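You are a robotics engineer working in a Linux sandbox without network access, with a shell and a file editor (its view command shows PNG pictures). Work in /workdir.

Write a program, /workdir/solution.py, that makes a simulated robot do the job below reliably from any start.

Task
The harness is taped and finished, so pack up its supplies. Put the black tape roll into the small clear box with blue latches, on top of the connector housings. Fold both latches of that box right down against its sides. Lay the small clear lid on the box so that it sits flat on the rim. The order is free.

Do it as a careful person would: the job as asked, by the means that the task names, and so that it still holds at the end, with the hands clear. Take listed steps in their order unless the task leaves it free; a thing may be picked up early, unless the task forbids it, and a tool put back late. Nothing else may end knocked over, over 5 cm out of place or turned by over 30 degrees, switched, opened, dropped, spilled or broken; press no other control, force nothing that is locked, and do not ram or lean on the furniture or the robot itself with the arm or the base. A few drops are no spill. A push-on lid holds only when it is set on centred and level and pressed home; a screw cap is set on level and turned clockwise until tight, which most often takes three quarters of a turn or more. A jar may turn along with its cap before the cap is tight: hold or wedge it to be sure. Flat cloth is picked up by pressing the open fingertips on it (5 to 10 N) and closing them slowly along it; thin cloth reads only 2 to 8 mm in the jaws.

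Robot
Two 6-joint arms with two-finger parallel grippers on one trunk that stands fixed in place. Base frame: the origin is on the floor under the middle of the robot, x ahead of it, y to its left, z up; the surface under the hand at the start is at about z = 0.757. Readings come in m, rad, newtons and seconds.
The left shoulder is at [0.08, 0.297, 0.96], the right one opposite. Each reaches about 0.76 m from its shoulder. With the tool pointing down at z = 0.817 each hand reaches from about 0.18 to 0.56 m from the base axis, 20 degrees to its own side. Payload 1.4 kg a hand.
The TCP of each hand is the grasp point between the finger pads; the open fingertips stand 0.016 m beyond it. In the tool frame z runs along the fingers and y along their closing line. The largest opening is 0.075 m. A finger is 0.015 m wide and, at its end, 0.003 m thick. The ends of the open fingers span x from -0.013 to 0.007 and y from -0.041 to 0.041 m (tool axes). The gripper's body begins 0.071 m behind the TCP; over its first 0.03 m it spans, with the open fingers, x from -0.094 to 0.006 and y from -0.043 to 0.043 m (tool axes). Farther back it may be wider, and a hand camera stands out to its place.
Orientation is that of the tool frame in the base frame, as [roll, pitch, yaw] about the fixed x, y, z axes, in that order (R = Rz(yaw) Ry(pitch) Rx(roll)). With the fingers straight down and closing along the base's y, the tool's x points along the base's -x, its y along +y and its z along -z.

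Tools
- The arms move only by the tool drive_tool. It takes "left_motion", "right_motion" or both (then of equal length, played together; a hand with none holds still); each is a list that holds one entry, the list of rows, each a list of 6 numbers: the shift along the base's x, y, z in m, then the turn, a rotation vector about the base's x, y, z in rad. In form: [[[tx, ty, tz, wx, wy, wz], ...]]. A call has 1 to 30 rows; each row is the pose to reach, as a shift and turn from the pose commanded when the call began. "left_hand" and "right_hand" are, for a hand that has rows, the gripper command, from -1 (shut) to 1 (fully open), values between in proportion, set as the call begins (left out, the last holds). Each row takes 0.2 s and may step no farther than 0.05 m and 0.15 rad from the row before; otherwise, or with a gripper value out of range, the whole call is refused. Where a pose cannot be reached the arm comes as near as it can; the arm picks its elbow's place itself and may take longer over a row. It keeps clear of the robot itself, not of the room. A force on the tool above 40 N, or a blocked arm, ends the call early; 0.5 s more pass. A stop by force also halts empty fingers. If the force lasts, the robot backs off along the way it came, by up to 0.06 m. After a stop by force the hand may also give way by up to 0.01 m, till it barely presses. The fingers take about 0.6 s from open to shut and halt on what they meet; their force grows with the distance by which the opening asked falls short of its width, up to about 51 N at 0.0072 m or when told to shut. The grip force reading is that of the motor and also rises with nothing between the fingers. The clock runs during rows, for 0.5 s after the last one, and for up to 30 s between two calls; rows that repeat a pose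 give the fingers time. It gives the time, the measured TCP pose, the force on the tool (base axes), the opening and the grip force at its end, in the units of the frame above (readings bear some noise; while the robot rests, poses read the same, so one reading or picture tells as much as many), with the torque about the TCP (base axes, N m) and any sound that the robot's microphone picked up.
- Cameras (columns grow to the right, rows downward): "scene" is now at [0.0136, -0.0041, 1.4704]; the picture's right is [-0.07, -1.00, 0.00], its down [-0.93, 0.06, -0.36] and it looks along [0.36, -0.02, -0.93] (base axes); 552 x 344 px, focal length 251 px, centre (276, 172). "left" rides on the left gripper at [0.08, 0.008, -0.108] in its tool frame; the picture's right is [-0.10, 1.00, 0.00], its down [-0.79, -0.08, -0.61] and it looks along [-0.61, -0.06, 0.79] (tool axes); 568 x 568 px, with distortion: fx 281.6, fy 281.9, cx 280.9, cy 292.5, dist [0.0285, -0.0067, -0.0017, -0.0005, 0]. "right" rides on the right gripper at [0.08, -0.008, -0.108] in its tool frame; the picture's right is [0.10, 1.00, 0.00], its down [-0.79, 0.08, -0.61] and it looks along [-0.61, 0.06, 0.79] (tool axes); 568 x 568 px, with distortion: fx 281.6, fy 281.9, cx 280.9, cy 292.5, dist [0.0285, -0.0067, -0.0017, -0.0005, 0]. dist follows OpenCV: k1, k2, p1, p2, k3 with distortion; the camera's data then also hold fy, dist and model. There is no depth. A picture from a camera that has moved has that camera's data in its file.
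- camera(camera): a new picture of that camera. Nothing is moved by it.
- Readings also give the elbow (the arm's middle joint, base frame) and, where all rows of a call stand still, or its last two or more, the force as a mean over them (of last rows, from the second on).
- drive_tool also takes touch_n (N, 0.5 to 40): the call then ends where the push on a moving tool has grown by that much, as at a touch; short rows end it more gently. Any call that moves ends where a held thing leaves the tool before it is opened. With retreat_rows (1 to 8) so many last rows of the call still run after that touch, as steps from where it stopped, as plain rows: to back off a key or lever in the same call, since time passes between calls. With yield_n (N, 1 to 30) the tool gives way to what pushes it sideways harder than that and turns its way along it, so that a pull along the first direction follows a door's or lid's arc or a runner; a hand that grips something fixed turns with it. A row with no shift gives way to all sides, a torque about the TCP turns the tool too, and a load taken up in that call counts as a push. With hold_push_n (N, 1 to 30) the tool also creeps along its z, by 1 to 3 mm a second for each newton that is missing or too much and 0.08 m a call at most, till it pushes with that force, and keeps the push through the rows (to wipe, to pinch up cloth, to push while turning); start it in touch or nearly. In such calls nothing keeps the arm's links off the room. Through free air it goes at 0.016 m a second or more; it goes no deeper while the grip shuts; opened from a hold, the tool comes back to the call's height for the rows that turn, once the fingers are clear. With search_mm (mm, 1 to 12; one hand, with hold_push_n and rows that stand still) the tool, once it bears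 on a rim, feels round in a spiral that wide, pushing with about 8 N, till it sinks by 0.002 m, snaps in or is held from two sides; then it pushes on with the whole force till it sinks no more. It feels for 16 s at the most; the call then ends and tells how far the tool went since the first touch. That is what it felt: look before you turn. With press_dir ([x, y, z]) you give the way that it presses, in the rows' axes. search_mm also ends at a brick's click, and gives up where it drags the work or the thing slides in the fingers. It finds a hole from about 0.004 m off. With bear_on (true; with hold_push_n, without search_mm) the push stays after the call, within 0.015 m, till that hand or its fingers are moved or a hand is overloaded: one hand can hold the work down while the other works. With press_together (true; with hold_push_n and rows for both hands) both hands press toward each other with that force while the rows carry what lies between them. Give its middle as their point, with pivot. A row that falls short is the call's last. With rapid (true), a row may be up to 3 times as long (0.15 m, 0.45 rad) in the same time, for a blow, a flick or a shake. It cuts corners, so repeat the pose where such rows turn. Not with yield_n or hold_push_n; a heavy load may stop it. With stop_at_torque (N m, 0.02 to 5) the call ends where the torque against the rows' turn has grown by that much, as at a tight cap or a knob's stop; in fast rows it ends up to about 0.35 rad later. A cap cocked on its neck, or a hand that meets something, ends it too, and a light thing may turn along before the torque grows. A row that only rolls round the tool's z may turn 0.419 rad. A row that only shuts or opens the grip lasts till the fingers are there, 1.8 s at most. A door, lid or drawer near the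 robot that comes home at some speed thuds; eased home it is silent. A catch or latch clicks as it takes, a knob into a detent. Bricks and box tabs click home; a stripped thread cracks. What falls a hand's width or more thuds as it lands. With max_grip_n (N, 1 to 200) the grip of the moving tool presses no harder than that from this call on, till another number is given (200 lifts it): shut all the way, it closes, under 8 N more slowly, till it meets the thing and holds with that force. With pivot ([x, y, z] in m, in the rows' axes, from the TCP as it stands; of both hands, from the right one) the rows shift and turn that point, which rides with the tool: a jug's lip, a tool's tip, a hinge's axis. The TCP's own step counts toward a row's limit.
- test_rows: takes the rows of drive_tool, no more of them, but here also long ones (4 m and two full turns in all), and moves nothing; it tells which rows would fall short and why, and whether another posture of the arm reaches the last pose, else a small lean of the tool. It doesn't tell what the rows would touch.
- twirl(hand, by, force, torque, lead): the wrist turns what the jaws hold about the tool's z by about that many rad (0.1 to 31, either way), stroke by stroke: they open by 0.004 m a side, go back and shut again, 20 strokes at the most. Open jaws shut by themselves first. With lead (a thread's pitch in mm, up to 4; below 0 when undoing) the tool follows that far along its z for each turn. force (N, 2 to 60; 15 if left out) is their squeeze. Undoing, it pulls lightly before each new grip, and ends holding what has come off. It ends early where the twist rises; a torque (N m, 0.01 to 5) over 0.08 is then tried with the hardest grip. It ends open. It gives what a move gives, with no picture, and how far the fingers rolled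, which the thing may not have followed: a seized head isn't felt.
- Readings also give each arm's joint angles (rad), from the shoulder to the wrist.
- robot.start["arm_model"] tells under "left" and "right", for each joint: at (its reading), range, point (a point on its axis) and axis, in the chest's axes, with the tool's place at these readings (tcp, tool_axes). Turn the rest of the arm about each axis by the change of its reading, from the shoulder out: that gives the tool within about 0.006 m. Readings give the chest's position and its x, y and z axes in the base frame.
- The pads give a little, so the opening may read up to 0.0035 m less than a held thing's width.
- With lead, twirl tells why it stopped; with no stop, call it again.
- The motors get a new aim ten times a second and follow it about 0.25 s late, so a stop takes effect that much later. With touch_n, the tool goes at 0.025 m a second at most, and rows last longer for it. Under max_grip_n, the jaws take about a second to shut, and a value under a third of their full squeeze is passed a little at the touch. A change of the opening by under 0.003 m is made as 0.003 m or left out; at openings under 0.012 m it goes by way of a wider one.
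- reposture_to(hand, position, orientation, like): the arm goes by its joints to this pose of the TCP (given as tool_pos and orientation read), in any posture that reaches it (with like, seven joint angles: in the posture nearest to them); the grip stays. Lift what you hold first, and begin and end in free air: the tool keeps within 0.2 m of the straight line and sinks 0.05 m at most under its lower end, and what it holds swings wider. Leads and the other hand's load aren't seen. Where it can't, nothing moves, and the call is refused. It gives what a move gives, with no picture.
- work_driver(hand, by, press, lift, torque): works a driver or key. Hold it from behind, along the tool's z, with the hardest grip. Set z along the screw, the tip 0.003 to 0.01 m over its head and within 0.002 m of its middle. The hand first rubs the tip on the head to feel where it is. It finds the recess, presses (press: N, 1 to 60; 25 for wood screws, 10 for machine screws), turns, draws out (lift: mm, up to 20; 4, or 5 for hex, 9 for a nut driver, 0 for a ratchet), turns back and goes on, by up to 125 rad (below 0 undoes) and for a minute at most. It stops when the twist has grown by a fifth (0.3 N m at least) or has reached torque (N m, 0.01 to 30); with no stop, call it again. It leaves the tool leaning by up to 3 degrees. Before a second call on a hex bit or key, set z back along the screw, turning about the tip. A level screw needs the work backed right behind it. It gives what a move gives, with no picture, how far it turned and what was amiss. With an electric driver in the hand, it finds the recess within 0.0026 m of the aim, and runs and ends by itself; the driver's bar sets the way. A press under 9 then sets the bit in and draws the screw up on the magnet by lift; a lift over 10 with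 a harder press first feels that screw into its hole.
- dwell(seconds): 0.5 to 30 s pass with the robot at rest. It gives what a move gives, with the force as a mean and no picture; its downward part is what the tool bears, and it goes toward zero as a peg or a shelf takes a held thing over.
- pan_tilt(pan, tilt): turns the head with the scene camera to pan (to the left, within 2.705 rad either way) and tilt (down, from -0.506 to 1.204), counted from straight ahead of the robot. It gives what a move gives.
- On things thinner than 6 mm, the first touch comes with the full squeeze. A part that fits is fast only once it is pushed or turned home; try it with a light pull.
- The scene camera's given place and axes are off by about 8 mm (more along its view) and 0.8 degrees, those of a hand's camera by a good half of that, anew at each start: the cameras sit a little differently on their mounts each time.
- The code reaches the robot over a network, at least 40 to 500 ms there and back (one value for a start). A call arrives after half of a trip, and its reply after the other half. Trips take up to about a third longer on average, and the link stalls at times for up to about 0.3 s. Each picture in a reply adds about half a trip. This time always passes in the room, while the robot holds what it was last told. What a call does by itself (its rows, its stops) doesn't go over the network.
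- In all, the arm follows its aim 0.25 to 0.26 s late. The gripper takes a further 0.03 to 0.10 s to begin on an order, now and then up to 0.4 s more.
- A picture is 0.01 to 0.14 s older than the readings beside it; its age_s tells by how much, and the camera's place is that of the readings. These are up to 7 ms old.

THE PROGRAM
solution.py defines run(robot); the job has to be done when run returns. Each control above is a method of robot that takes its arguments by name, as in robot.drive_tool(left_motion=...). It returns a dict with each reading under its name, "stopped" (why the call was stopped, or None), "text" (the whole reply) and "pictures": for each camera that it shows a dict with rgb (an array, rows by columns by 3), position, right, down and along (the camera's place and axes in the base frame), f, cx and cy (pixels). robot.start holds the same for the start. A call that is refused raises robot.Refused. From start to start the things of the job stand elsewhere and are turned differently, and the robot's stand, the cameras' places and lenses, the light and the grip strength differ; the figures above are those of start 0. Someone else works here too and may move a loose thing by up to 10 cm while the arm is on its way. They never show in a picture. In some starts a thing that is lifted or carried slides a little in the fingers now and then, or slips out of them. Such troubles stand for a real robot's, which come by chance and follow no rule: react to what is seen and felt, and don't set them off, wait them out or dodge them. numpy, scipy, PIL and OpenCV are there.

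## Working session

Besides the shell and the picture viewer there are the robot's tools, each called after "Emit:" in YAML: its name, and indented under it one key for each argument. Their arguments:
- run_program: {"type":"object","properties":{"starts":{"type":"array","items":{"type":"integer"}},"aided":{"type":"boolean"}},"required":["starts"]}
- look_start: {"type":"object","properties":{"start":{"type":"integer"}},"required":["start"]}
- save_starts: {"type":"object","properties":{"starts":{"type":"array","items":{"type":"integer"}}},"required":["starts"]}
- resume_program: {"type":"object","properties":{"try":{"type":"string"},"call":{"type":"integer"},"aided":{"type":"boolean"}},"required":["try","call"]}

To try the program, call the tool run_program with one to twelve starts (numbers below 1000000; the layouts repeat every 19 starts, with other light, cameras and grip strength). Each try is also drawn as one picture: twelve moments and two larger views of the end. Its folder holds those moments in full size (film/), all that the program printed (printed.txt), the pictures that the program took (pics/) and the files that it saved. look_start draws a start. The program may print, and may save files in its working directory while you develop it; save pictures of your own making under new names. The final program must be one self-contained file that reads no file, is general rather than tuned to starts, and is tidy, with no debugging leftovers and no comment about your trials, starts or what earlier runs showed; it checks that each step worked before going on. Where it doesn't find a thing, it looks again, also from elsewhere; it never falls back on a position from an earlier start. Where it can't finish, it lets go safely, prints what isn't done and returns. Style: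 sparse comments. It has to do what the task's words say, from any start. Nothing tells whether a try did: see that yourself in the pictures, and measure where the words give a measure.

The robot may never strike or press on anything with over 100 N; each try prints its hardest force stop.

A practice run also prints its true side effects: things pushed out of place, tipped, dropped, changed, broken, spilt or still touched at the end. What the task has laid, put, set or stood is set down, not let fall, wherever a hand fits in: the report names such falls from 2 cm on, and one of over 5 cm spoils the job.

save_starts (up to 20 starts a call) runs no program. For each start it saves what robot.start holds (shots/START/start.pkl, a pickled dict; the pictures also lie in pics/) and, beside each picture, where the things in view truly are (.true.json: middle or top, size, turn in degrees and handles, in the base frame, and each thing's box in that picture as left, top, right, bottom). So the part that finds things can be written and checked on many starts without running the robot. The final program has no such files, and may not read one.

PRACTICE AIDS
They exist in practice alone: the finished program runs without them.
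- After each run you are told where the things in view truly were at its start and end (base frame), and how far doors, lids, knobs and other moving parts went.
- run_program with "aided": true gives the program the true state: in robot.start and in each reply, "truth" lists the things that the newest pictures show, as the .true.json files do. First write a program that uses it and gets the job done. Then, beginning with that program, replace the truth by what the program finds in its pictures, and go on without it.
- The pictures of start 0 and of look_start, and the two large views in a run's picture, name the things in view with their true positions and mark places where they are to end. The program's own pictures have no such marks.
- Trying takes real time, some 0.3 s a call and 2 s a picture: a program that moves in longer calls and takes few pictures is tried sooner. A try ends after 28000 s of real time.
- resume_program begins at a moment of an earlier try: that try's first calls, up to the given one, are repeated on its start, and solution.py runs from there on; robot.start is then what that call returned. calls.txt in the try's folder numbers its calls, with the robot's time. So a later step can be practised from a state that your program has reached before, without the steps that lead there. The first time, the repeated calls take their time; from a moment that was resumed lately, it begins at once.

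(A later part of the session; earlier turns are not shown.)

```bash
cd /workdir && cat src/h_rig.py src/i_plan.py
```

```text
# ---------------------------------------------------------------- moving the arms

STICTION = np.array([0.004, 0.014, 0.008, 0.005, 0.004, 0.006])  # rad by which each joint trails its aim
ROW_SHIFT, ROW_TURN, WIDEST = 0.04, 0.12, 0.075


class Setback(Exception):
    """A step that did not go as planned."""


def apart(a, b):
    """Distance and angle between two poses."""
    return np.linalg.norm(a[0] - b[0]), np.linalg.norm(rotvec(a[1] @ b[1].T))


def between(a, b, share):
    return a[0] + share * (b[0] - a[0]), rot(share * rotvec(b[1] @ a[1].T)) @ a[1]


def line(a, b, step):
    distance, angle = apart(a, b)
    n = int(max(1, np.ceil(distance / step), np.ceil(angle / (ROW_TURN * min(1, 0.3 + step / ROW_SHIFT)))))
    return [between(a, b, (i + 1) / n) for i in range(n)]


def joint_path(route, step):
    return np.concatenate([np.linspace(a, b, 2 + int(np.abs(b - a).max() / step)) for a, b in zip(route, route[1:])])


def tip_of(pose):
    return pose[0] + pose[1] @ TIP


def opening(width):
    return 2 * width / WIDEST - 1


def fell_short(reply):
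    for distance, angle in re.findall(r"short by ([\d.]+) m and ([\d.]+) rad", reply["text"]):
        if float(distance) > 0.01 or float(angle) > 0.08:
            return "out of reach"
    return None


class Arm:
    """One arm. Its methods take and give true poses; `read` and `aim` are poses as the motors have them."""

    def __init__(self, rig, name):
        start = rig.robot.start
        self.rig, self.name, self.side = rig, name, 1 if name == "left" else -1
        self.chain = Chain(start["arm_model"][name], np.array(start["chest position"]))
        self.q, self.slack = np.array(start[name + "_joint angles"])[JOINTS], np.zeros(6)
        self.update(start)
        self.aim = self.read
        self.load = np.zeros((0, 4))  # balls in the tool frame
        self.shunned = []  # postures in which a step went wrong
        self.rest = self.joints_for((np.array([0.2, 0.5 * self.side, 1.0]), tool(0.5 * self.side)))

    def update(self, reply):
        if self.name + "_tool_pos" not in reply:
            return
        q = np.array(reply[self.name + "_joint angles"])[JOINTS]
        self.slack = np.where(np.abs(q - self.q) > 0.0015, np.sign(q - self.q), self.slack)
        self.q = q
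        self.read = (np.array(reply[self.name + "_tool_pos"]),
                     Rotation.from_euler("xyz", reply[self.name + "_orientation"]).as_matrix())
        self.force, self.width = np.array(reply[self.name + "_force"]), reply[self.name + "_width"]

    @property
    def pose(self):
        return self.chain.carry(self.q, self.slack, *self.read)[:2]

    @property
    def tip(self):
        return tip_of(self.pose)

    def joints_for(self, pose):
        q = self.chain.reading(*pose)
        if self.chain.room(q) < -0.03:
            raise Setback(f"a pose is out of the {self.name} arm's reach")
        return q

    def aimed_joints(self):
        q = self.chain.solve(*self.aim)
        return self.q if np.isnan(q).any() else q

    def drive(self, aims, grip=None, **options):
        """Run through aims."""
        aims = list(aims)
        if grip is not None:
            options[self.name + "_hand"] = float(grip)
        while aims:
            p, R = self.aim
            n = next((i for i, aim in enumerate(aims[:30]) if apart(aim, self.aim)[1] > 1.4), 30)
            part, aims = aims[:n], aims[n:]
            rows = [np.r_[a[0] - p, rotvec(a[1] @ R.T)].tolist() for a in part]
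            reply = self.rig.call("drive_tool", **{self.name + "_motion": [rows]}, **options)
            self.aim = part[-1]
            if reason := reply["stopped"] or fell_short(reply):
                self.aim = self.read
                if len(self.load) or "left the tool" not in reason:  # a latch that gives way feels like a loss
                    raise Setback(f"the {self.name} arm did not get through: {reason}")
                aims = line(self.aim, part[-1], 0.003) + aims

    def astray(self):
        distance, angle = apart(self.aim, self.read)
        return distance > 0.018 or angle > 0.06

    def glide(self, *goals, pace=1.0, grip=None):
        """Move the aim through joint angles along straight lines of the joints."""
        aims, last = [], self.aim
        path = self.chain.frames(joint_path([self.aimed_joints(), *goals], 0.02 * pace))
        for i, aim in enumerate(zip(*path[:2])):
            distance, angle = apart(aim, last)
            if i == len(path[0]) - 1 or distance > 0.7 * pace * ROW_SHIFT or angle > 0.7 * pace * ROW_TURN:
                aims += line(last, aim, ROW_SHIFT)
                last = aim
        self.drive(aims + [last], grip)

    def balls(self, q):
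        centres, radii = arm_balls(self.chain, q, self.width)
        p, R = self.chain.frames(q + self.chain.bend(q))[:2]
        load = (p + self.chain.error[FOOT_SHIFT])[..., None, :] + self.load[:, :3] @ np.swapaxes(R, -1, -2)
        return np.concatenate([load, centres], -2), np.r_[self.load[:, 3], radii]

    def clearance(self, q, blocks):
        other, balls = self.rig.other(self), self.balls(q)
        return np.min([block_gap(some(balls, slice(-UPPER_ARM)), blocks), own_gap(balls),
                       gap(balls, other.balls(other.q)), gap(balls, other.balls(other.aimed_joints()))], axis=0)

    def travel(self, goal, blocks, grip=None):
        """Go to read joint angles, rising and swinging aside to keep clear of the blocks and the other arm."""
        if self.astray():
            self.aim = self.read
        rise, swing = -np.eye(6)[1], self.side * self.chain.axes[0, 2] * np.eye(6)[0]
        exits = [np.array([up * rise]) for up in (0, 0.05, 0.12, 0.25, 0.5)]
        exits += [np.array([0.1 * rise + first * swing, 0.25 * rise + 0.4 * swing]) for first in (0, 0.15)]
        routes = [[self.q, *self.q + first, *via, *goal + last[::-1], goal]
                  for via in ([], [self.rest]) for first in exits for last in exits]
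        routes.sort(key=lambda route: np.abs(np.diff(route, axis=0))[:, :3].sum())
        detours = [[self.q, self.q + first, self.q + first + 0.2 * rise, goal + last + 0.2 * rise, goal]
                   for first, last in self.rig.rng.normal(0, [[0.15], [0.05]], (100, 2, 6))]
        best = -np.inf, None
        for i, route in enumerate(routes + detours, 1):
            path = joint_path(route, 0.03)
            clear, places = self.clearance(path, blocks), self.chain.frames(path)[0]
            need = np.min([clear[k] - 0.003 + 0.25 * np.linalg.norm(places - places[k], axis=1) for k in (0, -1)], 0)
            spare = (clear - np.minimum(need, 0.04)).min()
            if spare > best[0] and self.chain.room(path).min() > min(0, self.chain.room(self.q)) - 0.01:
                best = spare, route
            if best[0] >= (0 if i < len(routes) else -0.01):
                break
        if best[0] < -0.015:
            raise Setback(f"there is no clear way for the {self.name} arm")
        arrival = next((goal - q for q in best[1][::-1] if (q != goal).any()), 0.0)
        self.glide(*best[1][1:-2], *best[1][-2:] + STICTION * np.clip(arrival / 0.02, -1, 1), grip=grip)

    def push(self, q, force, pace=0.25):
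        """Aim so that the fingertips, once at joint angles q, push with a force."""
        self.glide(self.chain.strained(q, force), pace=pace)

    def aims_for(self, poses, step):
        aims, last, q = [], self.aim, self.q
        for pose in poses:
            new = self.joints_for(pose)
            aim = self.chain.frames(new + STICTION * np.clip((new - q) / 0.01, -1, 1))[:2]
            aims += line(last, aim, step)
            last, q = aim, new
        return aims

    def slide(self, *poses, step=0.02, grip=None):
        """Go through poses along straight lines."""
        self.drive(self.aims_for(poses, step), grip)

    def withdraw(self, shift):
        goal = shifted(self.pose, shift)
        if self.chain.room(self.chain.reading(*goal)) < 0:
            self.glide(self.q - 2 * shift[2] * np.eye(6)[1], pace=0.5)
        else:
            self.slide(goal, step=0.01)

    def shut(self, force, width=0.0):
        self.drive([self.aim] * 7, opening(width), max_grip_n=force)

    def open(self, width):
        self.drive([self.aim] * 3, opening(min(width, WIDEST)))

    def relax(self):
        self.push(self.q, np.zeros(3))

    def settle(self, pose, tolerance):
        """Work off what the joints' friction leaves of the way to a pose."""
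        goal = self.joints_for(pose)
        for i in range(6):
            distance, angle = apart(self.pose, pose)
            if max(distance, angle / 8) < tolerance * (1 + 0.1 * i * i):
                break
            aimed, miss = self.aimed_joints(), goal - self.q
            way = np.sign(miss) * (np.abs(miss) > 0.0025)
            loose = np.clip(0.7 * STICTION - way * (aimed - self.q), 0, 1.5 * STICTION) * (i < 2)
            aimed = np.clip(aimed + way * (np.abs(miss) + loose), goal - 0.05, goal + 0.05)
            self.drive(line(self.aim, self.chain.frames(aimed)[:2], 0.01))

    def look(self, clear_load=False):
        picture = self.rig.call("camera", camera=self.name)["pictures"][self.name]
        return View(picture, self.rig.arms, self, () if clear_load else self.load)


class Rig:
    """The robot with its two arms."""

    def __init__(self, robot):
        self.robot, self.rng = robot, np.random.default_rng(0)
        self.arms = self.left, self.right = [Arm(self, name) for name in HANDS]

    def call(self, control, **arguments):
        try:
            reply = getattr(self.robot, control)(**arguments)
        except self.robot.Refused as refusal:
            raise Setback(f"{control} was refused: {refusal}") from refusal
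        for arm in self.arms:
            arm.update(reply)
        return reply

    def other(self, arm):
        return self.right if arm is self.left else self.left

    def overview(self):
        return View(self.call("camera", camera="scene")["pictures"]["scene"], self.arms)


# ---------------------------------------------------------------- choosing poses

LEANS = np.radians(np.arange(-30, 71, 10))
Way = collections.namedtuple("Way", "cost arm poses width q balls aimed")


def shortfall(value, enough):
    return np.clip(1 - value / enough, 0, None) ** 2


def viewpoints(arm, targets, count, blocks, rng, steep):
    """A route of postures, as unlike each other as may be, from which the hand's camera sees the targets in turn."""
    poses = []
    for target in itertools.islice(itertools.cycle(targets), 900):
        facing = heading(target - arm.chain.points[0])
        R = tool(facing + rng.uniform(-0.4, 0.4), rng.uniform(-0.2 - 0.35 * steep, 0.6), rng.uniform(-1.3, 1.3))
        sight = unit(R @ [rng.uniform(-0.6, -0.3) + 0.15 * steep, rng.uniform(-0.25, 0.25), 1])
        eye = R @ [0.08, 0, -0.108]
        poses.append((target + sight * (rng.uniform(0.14, 0.22) + eye[2]) / min(sight[2], -0.1) - eye, R, -sight[2]))
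    p, R, steepness = map(np.array, zip(*poses))
    q = arm.chain.reading(p, R)
    index = np.flatnonzero((arm.chain.room(q) > 0.1) & (p[:, 0] > 0.22) & (arm.side * p[:, 1] > -0.2))
    index = index[arm.clearance(q[index], blocks) > 0.04]
    if len(index) < 2 * count:
        return []
    scaled, worth = q[index] / q[index].std(0) ** 0.7, steepness[index] ** (6 * steep)
    chosen = [np.argmax(worth * (index % len(targets) == 0))]
    while len(chosen) < count:
        novelty = worth * np.linalg.norm(scaled[:, None] - scaled[chosen], axis=2).min(1)
        chosen.append((novelty * np.where((index - len(chosen)) % len(targets), 0.01, 1)).argmax())
    left, route = list(q[index[chosen]]), [arm.q]
    while left:
        route.append(left.pop(np.abs(left - route[-1]).max(1).argmin()))
    return route[1:]


def ways(arm, drafts, width, blocks, touched=(), force=np.zeros(3)):
    """Of the drafts (cost, poses), those that the arm can follow, best first. The fingers may meet what is touched."""
    p, R = (np.array([[pose[i] for pose in poses] for _, poses in drafts]) for i in (0, 1))
    q = arm.chain.reading(p, R)
    aimed = arm.chain.strained(q, force)
    room = np.minimum(arm.chain.room(q), arm.chain.room(aimed) + 0.02).min(1)
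    index = np.flatnonzero(room > 0.03)
    balls, aimed = (arm_balls(arm.chain, angles[index], width) for angles in (q, aimed))
    fingers = block_gap(some(balls, slice(FINGERS)), blocks).min(1)
    rest = np.minimum(block_gap(some(balls, slice(FINGERS, -UPPER_ARM)), [*blocks, *touched]), own_gap(balls)).min(1)
    cost = shortfall(room[index], 0.2) + 2 * shortfall(fingers, 0.01) + 3 * shortfall(rest, 0.03)
    cost += sum(0.6 * shortfall(np.linalg.norm(q[index, 0] - posture, axis=-1), 0.6) for posture in arm.shunned)
    found = [Way(cost[j] + drafts[i][0], arm, drafts[i][1], width, q[i], (balls[0][j], balls[1]), aimed[0][j])
             for j, i in enumerate(index) if fingers[j] > 0.003 and rest[j] > 0.008]
    return ranked(found)


def ranked(found):
    return sorted(found, key=lambda way: way.cost)


def pinch(tip, out, tilt, flip, lean):
    """Pose with the jaws across a wall, the hand tilted outward and leant along it, its lowest corner at tip."""
    along = np.cross(Z, out)
    turn = rot(tilt * along)
    R = turn @ tool(heading(along * flip), lean)
    return tip + 0.007 * abs(np.sin(lean)) * turn[:, 2] - R @ TIP, R


def split(box, others, *touched):
    blocks = box.blocks()
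    return [b for k, b in enumerate(blocks) if k not in touched] + others, [blocks[k] for k in touched]


def following(pose, old, new):
    """A pose at a box, carried along to the box's new place."""
    return turned(shifted(pose, new.centre - old.centre), new.centre, wrap(new.yaw - old.yaw, np.pi) * Z)


# ---------------------------------------------------------------- poses for the box and its latches

HOLD_DOWN, SWEEP_RADIUS, SWEEP_END, BITE_DEPTH = 12, 0.019, 2.6, 0.024
TILTED, SWEPT, FOLDED = 0.75, 1.95, 2.75  # folds from which a latch counts as past each stage


def wall_pinches(box, k, offsets):
    middle, axes, half = box.wall(k)
    for flip, lean, (cost, offset) in itertools.product((1, -1), LEANS, offsets):
        tip = middle + (half[2] - 0.02) * axes[:, 2] + offset
        grasp = pinch(tip, level(box.yaw + k * np.pi / 2), BOX_DRAFT, flip, lean)
        yield cost + 0.3 * lean ** 2, [shifted(grasp, 0.035 * axes[:, 2]), grasp]


def holding_ways(arm, box, others, side):
    """Ways to hold the box down by a short wall, far from one latch."""
    offsets = [(15 * (0.034 - away), -away * box.out(side)) for away in (-0.012, 0, 0.012, 0.024, 0.034)]
    return ranked(way for k in (1, 3) for way in
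                  ways(arm, list(wall_pinches(box, k, offsets)), 0.024, *split(box, others, k), -HOLD_DOWN * Z))


def moving_ways(arm, box, others, goal):
    """Ways to slide the box by a short wall to where the goal box stands."""
    found = []
    for k in (1, 3):
        drafts = [(cost, poses + [following(pose, box, goal) for pose in poses[::-1]])
                  for cost, poses in wall_pinches(box, k, [(15 * abs(d), d * box.out(0)) for d in (-0.015, 0, 0.015)])]
        found += [way for way in ways(arm, drafts, 0.024, others)
                  if block_gap(way.balls, split(box, [], k)[0])[:2].min() > 0.006]
    return ranked(found)


def tilting_ways(arm, box, others, side):
    """Ways to pinch a latch that is still up and turn it outward about its hinge."""
    out, hinge, folded = box.out(side), box.hinge(side), max(box.folded[side], 0)
    along = np.cross(Z, out)
    drafts = []
    for flip, lean, shift, last in itertools.product((1, -1), LEANS, (-0.025, 0, 0.025), (0.9, 1.05, 1.2)):
        grasp = pinch(hinge + shift * along - 0.003 * out + 0.008 * Z, out, 0, flip, lean)
        poses = [turned(grasp, hinge, angle * along) for angle in np.linspace(folded, last, 4)]
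        poses = [shifted(poses[0], 0.03 * rot(folded * along)[:, 2]), *poses,
                 shifted(poses[-1], 0.028 * rot(last * along)[:, 2])]
        drafts.append((0.3 * lean ** 2 + 10 * abs(shift) + 3 * (1.2 - last), poses))
    return ways(arm, drafts, 0.026, *split(box, others, 2 * side, 4 + side))


def spoke(out, angle):
    """Direction from a hinge, at an angle outward from upright."""
    return np.sin(angle) * out + np.cos(angle) * Z


def sweeping_ways(arm, box, others, side):
    """Ways to push a latch that stands out round its hinge with the shut fingers."""
    out, hinge, folded = box.out(side), box.hinge(side), box.folded[side]
    along = np.cross(Z, out)
    drafts = []
    for flip, lean, shift, tilt in itertools.product((1, -1), LEANS, (-0.025, 0, 0.025), (0.3, 0.5, 0.7, 0.9)):
        hub = pinch(hinge + shift * along - 0.003 * spoke(out, tilt + np.pi / 2), out, tilt, flip, lean)
        poses = [shifted(hub, SWEEP_RADIUS * spoke(out, angle)) for angle in (folded - 0.75, 1.9, SWEEP_END)]
        poses = [shifted(poses[0], 0.02 * spoke(out, tilt)), *poses, shifted(poses[-1], 0.03 * spoke(out, tilt))]
        drafts.append((0.5 * lean ** 2 + 10 * abs(shift) + 2 * abs(tilt - 0.7), poses))
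    return ways(arm, drafts, 0.0, *split(box, others, 2 * side, 4 + side), -14 * Z)


def squeezing_ways(arm, box, others, side):
    """Ways to squeeze a latch against its wall. Its lip does not slide on the pads, so the hand rolls along with it."""
    out, hinge = box.out(side), box.hinge(side)
    drafts = []
    for flip, lean, shift, tilt in itertools.product((1, -1), LEANS, (-0.025, 0, 0.025), (0.1, 0.2, 0.3)):
        inside = hinge + shift * np.cross(Z, out) - 0.0115 * out - BITE_DEPTH * Z
        bite = pinch(inside + 0.017 * spoke(out, np.pi / 2 - tilt), out, -tilt, flip, lean)
        rolled = pinch(inside + 0.009 * out, out, 0.07, flip, lean)
        poses = [shifted(bite, 0.042 * spoke(out, -tilt)), bite, rolled, shifted(rolled, 0.046 * Z)]
        drafts.append((0.5 * lean ** 2 + 20 * abs(shift) + 3 * (0.3 - tilt), poses))
    return ways(arm, drafts, 0.058, *split(box, others, 2 * side, 4 + side, 6))


def arm_gap(way, standing, aimed):
    """Clearance between a way and the other arm. The robot also keeps the arms' aims apart."""
    radii = way.balls[1]
    return np.min([gap((mine, radii), (theirs, radii)) for path, theirs in
                   ((way.balls[0], standing), (way.balls[0], aimed), (way.aimed[1:-1], aimed)) for mine in path], axis=0)


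def paired(arms, work, box, others, side):
    """Cost and ways of working on a latch with one hand while the other holds the box."""
    best = np.inf, None, None
    for worker, holder in (arms, arms[::-1]):
        found = work(worker, box, others, side)[:30]
        holds = holding_ways(holder, box, others, side) if found else []
        if not holds:
            continue
        standing, aimed, costs = map(np.array, zip(*[(way.balls[0][-1], way.aimed[-1], way.cost) for way in holds]))
        for way in found:
            if way.cost + costs[0] > best[0]:
                break
            gaps = arm_gap(way, standing, aimed)
            total = np.where(gaps > 0.012, way.cost + costs + 3 * shortfall(gaps, 0.04), np.inf)
            if total.min() < best[0]:
                best = total.min(), way, holds[total.argmin()]
    return best


def latch_cost(arms, box, others, side):
    """How awkward the rest of the work on a latch is."""
    fold, hanging = box.folded[side], box.with_fold(side, SWEEP_END)
    cost = min([way.cost for arm in arms for way in squeezing_ways(arm, hanging, others, side)], default=np.inf)
    if fold < TILTED and cost < np.inf:
        cost += paired(arms, tilting_ways, box, others, side)[0]
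    if fold < SWEPT and cost < np.inf:
        cost += paired(arms, sweeping_ways, box.with_fold(side, max(fold, 1.0)), others, side)[0]
    return cost


def handiest_turn(arms, box, others, side):
    """The turn of the box, if any, that brings a latch within easy reach."""
    corners = np.array(list(itertools.product((-1, 0, 1), (-1, 0, 1), [1]))) * np.r_[BOX_HALF, 0.016]
    best = latch_cost(arms, box, others, side), 0.0
    for turn in np.outer((0.25, 0.4, 0.55, 0.75, 1.0, 1.3), (1, -1)).ravel():
        swept = np.concatenate([box.centre + corners @ rot((box.yaw + t) * Z).T for t in np.linspace(0, turn, 6)[1:]])
        cost = 2 + 3 * abs(turn) + 3 * (min(distance(swept).min() for distance in others) < 0.003)
        if cost < best[0]:
            cost += latch_cost(arms, Box(box.centre, box.yaw + turn, box.scale, box.folded), others, side)
            best = min(best, (cost, turn), key=lambda option: option[0])
    return best[1]


# ---------------------------------------------------------------- poses for the tape and the lid

def tape_taking_ways(arm, tape, blocks):
    """Ways to take the roll across its width or, where there is no room for that, by its wall."""
    wall, found = tape.scale * (TAPE_RADIUS + CORE_RADIUS) / 2 - 0.002, []
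    for cost, offset, depth, width in ((0, 0, 0.013, WIDEST), (1.5, wall, 0.01, 0.042), (1.5, -wall, 0.01, 0.042)):
        drafts = []
        for yaw, lean in itertools.product(np.arange(32) * np.pi / 16, LEANS):
            out = level(yaw - np.pi / 2)
            tip = tape.top + offset * out - depth * Z + depth / 2 * np.tan(lean - 0.35) * level(yaw)
            grasp = pinch(tip, out, 0, 1, lean)
            drafts.append((cost + 0.5 * (lean - 0.15) ** 2, [shifted(grasp, 0.03 * Z), grasp]))
        found += ways(arm, drafts, width, blocks)
    return ranked(found)


def tape_putting_ways(arm, tape, grasp, width, box, others):
    goal = box.centre + (HOUSINGS + TAPE_HEIGHT * tape.scale) * Z
    drafts = []
    for turn in np.arange(24) * np.pi / 12:
        pose = turned(shifted(grasp, goal - tape.top), goal, turn * Z)
        drafts.append((0.05 * abs(wrap(turn)), [shifted(pose, (BOX_HEIGHT - HOUSINGS + 0.015) * Z), pose]))
    return ways(arm, drafts, width, box.blocks()[:-1] + others)


def lid_taking_ways(arm, lid, blocks):
    """Ways to pinch the raised edge of the lid."""
    drafts, up = [], lid.axes[:, 2]
    for k, flip, lean, shift in itertools.product(range(4), (1, -1), LEANS, (-0.02, 0, 0.02)):
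        out = level(k * np.pi / 2)
        tip = (LID_HALF[k % 2] - LID_RIB / 2) * out + shift * np.cross(Z, out) + LID_HEIGHT / 2 * Z
        p, R = pinch(tip, out, 0, flip, lean)
        grasp = lid.centre + lid.axes @ p, lid.axes @ R
        drafts.append((0.4 * (k % 2) + 25 * abs(shift) + 0.5 * (lean - 0.15) ** 2, [shifted(grasp, 0.03 * up), grasp]))
    return ways(arm, drafts, 0.026, blocks, [lid.obstacle()])


def lid_putting_ways(arm, lid, grasp, width, box, others):
    drafts = []
    for yaw in (box.yaw, box.yaw + np.pi):
        pose = turned(shifted(grasp, box.rim() - lid.centre), box.rim(), rotvec(rot(yaw * Z) @ lid.axes.T))
        drafts.append((0.1 * apart(grasp, pose)[1], [shifted(pose, 0.02 * Z), pose]))
    return ways(arm, drafts, width, others, box.blocks())


def best_taking(takings, putting):
    """The way of taking a thing that goes best with a way of putting it down, or None."""
    least, best = np.inf, None
    for way in ranked(takings)[:150]:
        if way.cost > least:
            break
        cost = way.cost + min((put.cost for put in putting(way)), default=np.inf)
        if cost < least:
            least, best = cost, way
    return best
```

```bash
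cd /workdir && cat dev/build.sh dev/sub.py dev/x_common.py dev/x12.py dev/x14.py dev/load.py dev/t54.py dev/t59.py
```

```text
#!/bin/bash
# dev/build.sh xN : experiment build
cd /workdir; cat src/[a-z]_*.py dev/x_common.py dev/$1.py > solution.py; python3 -c "import ast;ast.parse(open('solution.py').read())"
def sub(f,a,b):
    f='/workdir/'+f;s=open(f).read(); assert s.count(a)==1,(f,a,s.count(a)); open(f,'w').write(s.replace(a,b))
def cut(f,a,b,new):
    f='/workdir/'+f;s=open(f).read(); i=s.index(a); j=s.index(b,i) if b else len(s); open(f,'w').write(s[:i]+new+s[j:])


# ---- dev helpers
import pickle, time, os
np.set_printoptions(precision=4, suppress=True, linewidth=170)
TRUTH = {}
_call = Rig.call
def _logged(self, control, **a):
    r = _call(self, control, **a)
    for t in r.get('truth', []) or []:
        TRUTH[t['name']] = t
    self.last = r
    self.ncalls = getattr(self, 'ncalls', 0) + 1
    if r.get('stopped'): print('   STOPPED', control, r['stopped'])
    for l in r.get('text', '').split('\n'):
        if l.strip() and not l.startswith(('left_', 'right_', 'time', 'chest', 'head pan', 'left joints allow', 'right joints allow')) and control != 'camera': print('   TEXT', self.ncalls, l[:260])
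    return r
Rig.call = _logged
def seed_truth(robot):
    for t in robot.start.get('truth', []) or []: TRUTH[t['name']] = t
def tr(*ns):
    return ' | '.join(k[:11] + ' ' + ' '.join(str(t[f]) for f in (('now',) if 'now' in t else ('centre', 'yaw', 'tilt', 'foot_top_z')) if f in t) for n in ns for k, t in TRUTH.items() if n in k)
def save_state(rig, name, **extra):
    pickle.dump(dict(arms=[(a.chain.error, a.aim, a.slack) for a in rig.arms], model=MODEL[0], truth=TRUTH, **extra), open(name, 'wb'))
MODEL = [None]
def load_state(robot, name):
    D = pickle.load(open(name, 'rb'))
    for k, v in D['model'].items(): robot.start.setdefault(k, v)
    rig = Rig(robot)
    for a, (e, aim, s) in zip(rig.arms, D['arms']): a.chain.error, a.aim, a.slack = np.r_[e, np.zeros(len(ERROR_MEAN) - len(e))], aim, s
    TRUTH.update(D['truth']); MODEL[0] = D['model']
    return rig, D
def _nm(c): return None if c is None else ('left' if c.points[0][1] > 0 else 'right')
def dump_views(views):
    return [dict(v.__dict__, chain=_nm(v.chain), cache={}, postures=[(_nm(c), q, w) for c, q, w in v.postures]) for v in views]
def undump_views(L, chains):
    out = []
    for d in L:
        v = View.__new__(View); v.load = (); v.__dict__.update(d); v.chain = chains.get(d['chain']); v.cache = {}
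        if 'postures' in d: v.postures = [(chains[c], q, w) for c, q, w in d['postures']]
        else: v.postures = [(c, v.q if c is v.chain else c.solve(np.array([0.2, 0.5 * sg, 1.0]), tool(0.5 * sg)), 0.075) for c, sg in zip(chains.values(), (1, -1))]
        out.append(v)
    return out
def resume(robot):
    """Job at the end of the saved survey of this start."""
    S = robot.__dict__.get('S', -1)
    if S < 0:
        T = {t['name']: t for t in robot.start['truth']}
        c = np.array(T['small parts box']['centre'])
        S = min(range(19), key=lambda s: np.linalg.norm(np.array(CENTRES[s]) - c[:2]))
    rig, D = load_state(robot, f'/workdir/cal/{S}.pkl')
    for a in rig.arms:
        if a.astray(): a.aim = a.read
    job = Job(robot); job.rig, job.arms, job.table = rig, rig.arms, D['table']
    job.views = undump_views(D['views'], {a.name: a.chain for a in rig.arms})[:-1]
    job.survey = lambda: setattr(job, 'surveyed', job.views) or job.views
    global LOG
    L, LOG = LOG, lambda *a: None
    job.observe(); LOG = L
    b = TRUTH['small parts box']; OFF[:] = job.box.centre - np.r_[b['centre'][:2], b['foot_top_z'][0]]
    TABLE0[0] = b['foot_top_z'][0]
    print('start', S)
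    return job
OFF = np.zeros(3)
QUIET = [False]
def true_folds(box):
    L = [TRUTH[n + ' latch of the small parts box'] for n in ('left', 'right')]
    if (np.array(L[0]['pivot']) - L[1]['pivot']) @ box.out(0) < 0: L = L[::-1]
    return np.array([180 - l['now'] for l in L])
def box_err(box):
    b = TRUTH['small parts box']
    return 'err %.0f %.0f %.1f' % (*(box.centre - OFF - b['centre'])[:2] * 1e3, np.degrees(wrap(box.yaw - np.radians(b['yaw']), np.pi)))
def rel(name):
    b, t = TRUTH['small parts box'], TRUTH[name]
    d = (np.array(t['centre']) - b['centre']) @ rot(np.radians(b['yaw']) * Z) * 1e3
    return '%s %.0f %.0f z %.0f yaw %.0f tilt %s' % (name[-4:], d[0], d[1], 1e3 * (t['centre'][2] - TABLE0[0]), wrap(t['yaw'] - b['yaw'], 180), t['tilt'])
TABLE0 = [0]
SEEN = []
def keep(label, view, job):
    import copy
    SEEN.append((label, dump_views([view])[0], copy.deepcopy({k: v for k, v in TRUTH.items() if 'housing' not in k}), {k: copy.deepcopy(getattr(job, k).__dict__) for k in ('box', 'tape', 'lid') if getattr(job, k)}))
def LOG(label, job, a=None, b=None):
    if isinstance(a, View): keep(label, a, job)
    t = TRUTH['small parts box']
    if label == 'observe':
        n = job.nobs = getattr(job, 'nobs', -1) + 1
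        if not TABLE0[0] and b:
            OFF[:] = b.centre - np.r_[t['centre'][:2], t['foot_top_z'][0]]; TABLE0[0] = t['foot_top_z'][0]
        for v in a: keep('obs', v, job)
        if b: print('obs%d %d %s folds %.0f %.0f true %.0f %.0f agree %s box %.0f %.0f %.0f' % (n, len(a), box_err(b), *np.degrees(b.folded), *true_folds(b), b.agreement(a)[1].round(2), *np.array(t['centre'][:2]) * 1e3, t['yaw']))
        else: snapshot(job, 'obs%d' % n)
        return
    if label == 'observed':
        c = np.array(TRUTH['insulating tape']['centre']) + OFF; T = TRUTH['small box lid']; d = np.array(T['centre']) + OFF
        print('  tape', job.tape and '%s %.2f' % (((job.tape.top - c) * 1e3).round(), job.tape.agreement(a)), 'lid', job.lid and '%s %.1f %s' % (((job.lid.centre - d) * 1e3).round(), np.degrees(wrap(heading(job.lid.axes[:, 0]) - np.radians(T['yaw']), np.pi)), (job.lid.agreement(a) * 1e3).round()), '| true', rel('insulating tape'), rel('small box lid'))
        snapshot(job, 'obs%d' % job.nobs)
        return
    if label == 'check':
        print('chk %s folds %.0f %.0f true %.0f %.0f agree %s box %.0f %.0f %.0f' % (box_err(b), *np.degrees(b.folded), *true_folds(b), b.agreement([a], True)[1].round(2), *np.array(t['centre'][:2]) * 1e3, t['yaw']))
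        return
    if label == 'tape':
        c = np.array(TRUTH['insulating tape']['centre']) + OFF
        print('tape', *[x and (((x.top - c) * 1e3).round(), round(float(x.agreement([a])), 3)) for x in (b, job.tape)], rel('insulating tape'))
        return
    if label == 'lid':
        T = TRUTH['small box lid']; c = np.array(T['centre']) + OFF
        print('lid', *[x and (((x.centre - c) * 1e3).round(), round(float(np.degrees(wrap(heading(x.axes[:, 0]) - np.radians(T['yaw']), np.pi / 2))), 1), (x.agreement([a]) * 1e3).round()) for x in (b, job.lid)])
        return
    if QUIET[0] and label.split()[0] in ('press', 'pinched', 'took', 'held', 'tilted'):
        print(label[6:] + ';' if label[1] == 'r' else '%s %s w %.1f;' % (label, a.name[0], a.width * 1e3), end=' '); return
    keep(label, a.look(True), job); t = TRUTH['small parts box']
    s = ''
    if b is not None:
        p, R = a.pose; d = (p + R @ TIP - job.box.hinge(b)) * 1e3
        s = 'tip %.0f %.0f folds %s' % (d @ job.box.out(b), d[2], true_folds(job.box).round())
    elif label in ('grasped', 'lowered', 'over', 'hooked', 'drawn', 'home', 'released'):
        s = 'tipz %.1f ' % (1e3 * (a.tip[2] - job.table)) + rel('small box lid' if job.packed else 'insulating tape')
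    print('%-8s %s %s w %.1f F %s | box %s %s tilt %s' % (label, a.name[0], s, a.width * 1e3, a.force.round(), t['centre'][:2], t['yaw'], t['tilt']))
def snapshot(job, name):
    d = {k: (type(v).__name__, v.__dict__) if isinstance(v, (Box, Tape, Lid)) else v for k, v in job.__dict__.items() if k in ('box', 'home', 'tape', 'lid', 'table', 'packed', 'flat')}
    save_state(job.rig, name + '.pkl', job=d, off=OFF, table0=TABLE0[0], S=getattr(job, 'S', None), tester=job.tester and [c.cell_contents for c in job.tester.__closure__])
    if SEEN: pickle.dump(SEEN, open(name + '_seen.pkl', 'wb')); SEEN.clear()
    print('SNAPSHOT', name, 'after', job.rig.ncalls, 'calls')
def restore(robot, path):
    rig, D = load_state(robot, path)
    job = Job(robot); job.rig, job.arms = rig, rig.arms
    for k, v in D['job'].items():
        if isinstance(v, tuple):
            o = globals()[v[0]].__new__(globals()[v[0]]); o.__dict__.update(v[1]); v = o
        setattr(job, k, v)
    job.tester = find_tester([], job.table, [slab(0)])
    for c, v in zip(job.tester.__closure__, D['tester']): c.cell_contents = v
    job.surveyed = [None]; job.nobs = 10
    OFF[:] = D['off']; TABLE0[0] = D['table0']
    return job
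CENTRES = [[0.461, 0.145], [0.495, 0.202], [0.495, 0.106], [0.545, 0.105], [0.507, 0.088], [0.528, 0.022], [0.508, -0.075], [0.582, -0.033], [0.567, 0.039], [0.505, 0.004], [0.448, 0.125], [0.446, 0.063], [0.529, 0.042], [0.5, 0.105], [0.578, 0.053], [0.519, 0.046], [0.492, 0.118], [0.477, 0.028], [0.514, -0.105]]


def run(robot):
    import io, contextlib
    seed_truth(robot); MODEL[0] = {k: robot.start[k] for k in ('arm_model', 'chest position')}; QUIET[0] = True
    job = Job(robot)
    with open('log.txt', 'w') as log, contextlib.redirect_stdout(log):
        job.work()
    print([l.strip() for l in open('log.txt') if 'Setback' in l], [u[0] for u in job.undone()], rel('small box lid'))


class Finished(Exception): pass
def run(robot):
    import io, contextlib, traceback
    global lid_putting_ways
    seed_truth(robot); MODEL[0] = {k: robot.start[k] for k in ('arm_model', 'chest position')}; QUIET[0] = True
    job = Job(robot); observe = job.observe; notes = []; putting = lid_putting_ways
    rng = np.random.default_rng(int(1e4 * abs(TRUTH['small parts box']['centre'][1])))
    def hooked():
        global lid_putting_ways
        b, t = TRUTH['small parts box'], TRUTH['small box lid']
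        if not (job.lid and job.lid.on_box and not job.carried): return observe()
        for i in range(2):
            job.lost = False; job.lid = Lid(job.box.rim(), rot(job.box.yaw * Z), True)
            try: observe()
            except Setback as e: print('(', e, ')')
        b, t = TRUTH['small parts box'], TRUTH['small box lid']
        notes.append((job.rig.ncalls, rel('small box lid')))
        if len(notes) > 1: raise Finished
        job.lid = Lid(np.array(t['centre']) - [0, 0, 0.01] - np.r_[b['centre'][:2], b['foot_top_z'][0]] + job.box.centre, rot(np.radians(t['yaw']) * Z), True)
        d, a = rng.uniform(0.006, 0.02) * level(rng.uniform(0, 6.3)), rng.normal(0, 0.06)
        lid_putting_ways = lambda arm, lid, grasp, width, box, others: putting(arm, lid, grasp, width, Box(box.centre + d, box.yaw + a, box.scale, box.folded), others)
        job.lay_lid(); job.let_go(); hooked()
    job.observe = hooked
    with open('log.txt', 'w') as log, contextlib.redirect_stdout(log):
        try: job.work()
        except Finished: pass
        except Exception: print('Setback CRASH', traceback.format_exc())
    print([l[l.index('Setback') + 9:].strip()[:70] for l in open('log.txt') if 'Setback' in l], notes)
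import sys,pickle,glob,time
exec(''.join(open(f).read() for f in sorted(glob.glob('/workdir/src/[a-z]_*.py')))+open('/workdir/dev/x_common.py').read())
sys.path.insert(0,'/workdir/dev');from mont import mont
np.set_printoptions(precision=1,suppress=True,linewidth=190)
def load_run(f):
    D=pickle.load(open(f,'rb'));ch={h:Chain(D['model']['arm_model'][h],np.array(D['model']['chest position'])) for h in HANDS}
    for h,a in zip(HANDS,D['arms']):ch[h].error=np.r_[a[0],np.zeros(len(ERROR_MEAN)-len(a[0]))]
    return D,ch,undump_views(D['views'],ch)
def bgr(v): return cv2.cvtColor(v.rgb if hasattr(v,'rgb') else v,cv2.COLOR_RGB2BGR)
def load_cal(s):
    D,ch,V=load_run(f'/workdir/cal/{s}.pkl');b=Box(None,0);b.__dict__.update(D['box']);return D,ch,V[:-1],V[-1],b
def topview(views,centre,reach,step,gain=170):
    im,cnt=blend(views,relative,grid(centre,reach,step));return np.ascontiguousarray(np.clip(im*gain,0,255).astype(np.uint8)[::-1,::-1,::-1])
def toppx(p,centre,reach,step):
    n=round(reach/step);return (int(round(n-(p[1]-centre[1])/step)),int(round(n-(p[0]-centre[0])/step)))
def true_place(D,box,name):
    T=D['truth'];b=T['small parts box'];off=box.centre-np.r_[b['centre'][:2],b['foot_top_z'][0]]
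    t=T[name];return np.r_[t['centre'][:2]+off[:2],D['table']],t
def crop(v,p,r=60,k=2.5):
    u,w=v.project(p);
    if not(0<u<v.rgb.shape[1] and 0<w<v.rgb.shape[0]):return None
    M=np.array([[k,0,k*(r-u)],[0,k,k*(r-w)]]);return cv2.warpAffine(bgr(v),M,(int(2*r*k),)*2,flags=cv2.INTER_CUBIC)
def load_seen(run,*names):
    out=[]
    for n in names:
        if not os.path.exists(f'/workdir/runs/{run}/{n}_seen.pkl'): continue
        D=pickle.load(open(f'/workdir/runs/{run}/{n}.pkl','rb'));ch={h:Chain(D['model']['arm_model'][h],np.array(D['model']['chest position'])) for h in HANDS}
        for h,a in zip(HANDS,D['arms']):ch[h].error=a[0]
        for label,v,T,S in pickle.load(open(f'/workdir/runs/{run}/{n}_seen.pkl','rb')):
            O={}
            for k,c in (('box',Box),('tape',Tape),('lid',Lid)):
                if k in S: O[k]=c.__new__(c);O[k].on_box=False;O[k].__dict__.update(S[k])
            out.append((label,undump_views([v],ch)[0],T,O,D))
    return out
def true_lid(T,box):
    b,t=T['small parts box'],T['small box lid'];c=np.array(t['centre'])-[0,0,0.01]-np.r_[b['centre'][:2],b['foot_top_z'][0]]+box.centre
    return Lid(c,np.radians(t['yaw']))
def draw_lid(im,v,l,col):
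    for h in (0,LID_HEIGHT):
        P=l.centre+np.array([[1,1,1],[-1,1,1],[-1,-1,1],[1,-1,1]])*np.r_[LID_HALF,h]@l.axes.T
        cv2.polylines(im,[np.round(v.project(P)*8).astype(np.int32)],True,col,1,cv2.LINE_AA,3)
def draw_box(im,v,b,col):
    for s in (0,1):
        uv=v.project(b.latch(s));uv=uv[uv[:,0]>-5000]
        if len(uv)>2: cv2.polylines(im,[cv2.convexHull(np.round(uv*8).astype(np.int32))],True,col,1,cv2.LINE_AA,3)
def true_box(T,D,like):
    b=T['small parts box'];TRUTH.update(T)
    return Box(np.r_[b['centre'][:2],D['table0']]+D['off'],like.yaw+wrap(np.radians(b['yaw'])-like.yaw,np.pi),like.scale,np.radians(true_folds(like)))
def onbox(sel=slice(None)):
    L=pickle.load(open('/workdir/dev/onbox.pkl','rb'))
    for i in (range(len(L))[sel] if isinstance(sel,slice) else sel):
        run,n=L[i]
        S=[s for s in load_seen(run,'obs%d'%n) if s[0]=='obs']
        V=[s[1] for s in S];T=S[-1][2];D=S[0][4]
        box=Box(None,0);box.__dict__.update(D['job']['box'][1])
        tl=true_lid(T,box);tl.on_box=True;tl.centre[2]=box.rim()[2]
        tl.axes=rot((box.yaw+wrap(np.radians(T['small box lid']['yaw']-T['small parts box']['yaw']),np.pi))*Z)
        yield '%d %s/%d'%(i,run[1:3]+'_'+run[9:],n),V,box,tl,D
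def lid_err(l,tl): return np.r_[((l.centre-tl.centre)@tl.axes)[:2]*1e3,np.degrees(wrap(heading(l.axes[:,0])-heading(tl.axes[:,0]),np.pi))]
exec(open('/workdir/dev/load.py').read())
E=[];G=[];S=[]
def bright(view): return relative(view).mean(2)
darkness=bright
for name,V,box,tl,D in onbox():
    s,l=Lid(box.rim(), box.yaw, box).nearby(V, 0.045, 0.48)[1].nearby(V,0.008,0.08);e=lid_err(l,tl);E.append(e);S.append(s)
    G.append(np.percentile(Tape(**D['job']['tape'][1]).greyness(V),[10,25,50]))
    if np.abs(e).max()>3 or s<0.25: print(name,len(V),'true',lid_err(tl,Lid(box.rim(),box.yaw)).round(),'err',e,round(s,2))
print(np.median(np.abs(E),0),np.percentile(S,[0,10,50])*100,np.percentile(G,[0,10,50],axis=0)*100)
exec(open('/workdir/dev/load.py').read())
def bright(view): return relative(view).mean(2)
darkness=bright
E=[];S=[];G=[];F=[];E1=[];S1=[];F1=[]
for run in sorted(glob.glob('/workdir/runs/038_*')+glob.glob('/workdir/runs/04[23]_*')):
  run=run.split('/')[-1]
  for n in range(0,9):
    A=load_seen(run,'obs%d'%n)
    for label,v,T,O,D in A:
        if label=='lid' and not O['lid'].on_box:
            tl=true_lid(T,true_box(T,D,O['box']));tl.centre[2]=D['job']['table']
            s,l=tl.nearby([v],0.01,0.06);E1.append(lid_err(l,tl));S1.append(s)
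            F1+=[Lid(tl.centre+r*level(a),tl.yaw).nearby([v],0.01,0.06)[0] for a in range(6) for r in (0.03,0.06)]
    A=[a for a in A if a[0]=='obs']
    if not A: continue
    V=[a[1] for a in A];T=A[-1][2];D=A[0][4]
    if T['small box lid']['centre'][2]-D['table0']>0.02 or not D['job']['tape']: continue
    box=Box(**D['job']['box'][1]);tape=Tape(**D['job']['tape'][1]);tl=true_lid(T,true_box(T,D,box))
    if D['job']['packed']: G.append(np.percentile(tape.greyness(V),[10,25,50]))
    others=[box.obstacle(),tape.obstacle()]
    s,l=spot_lid(V,np.r_[0.45,-0.05,D['job']['table']],0.4,others).nearby(V,0.008,0.08);e=lid_err(l,tl)
    E.append(np.r_[(l.centre-tl.centre)[:2]*1e3,e[2]]);S.append((s,SC[-1]))
    f,l=spot_lid(V,np.r_[0.45,-0.05,D['job']['table']],0.4,others+[lambda p:tl.obstacle()(p)-0.02]).nearby(V,0.008,0.08);F.append((f,SC[-1]))
    if np.abs(e).max()>3.5 or s<0.3 or f>0.18: print(run,n,len(V),e,np.array(S[-1])*100,'false',np.array(F[-1])*100)
print('multi',np.median(E,0),np.std(E,0),np.percentile(S,[0,10,50],axis=0).T*100,np.percentile(F,[50,90,100],axis=0).T*100)
print('single',np.array(E1).T,np.array(S1)*100,np.percentile(F1,[50,90,95,99,100])*100)
print('grey',np.percentile(G,[50,90,100],axis=0)*100)
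```

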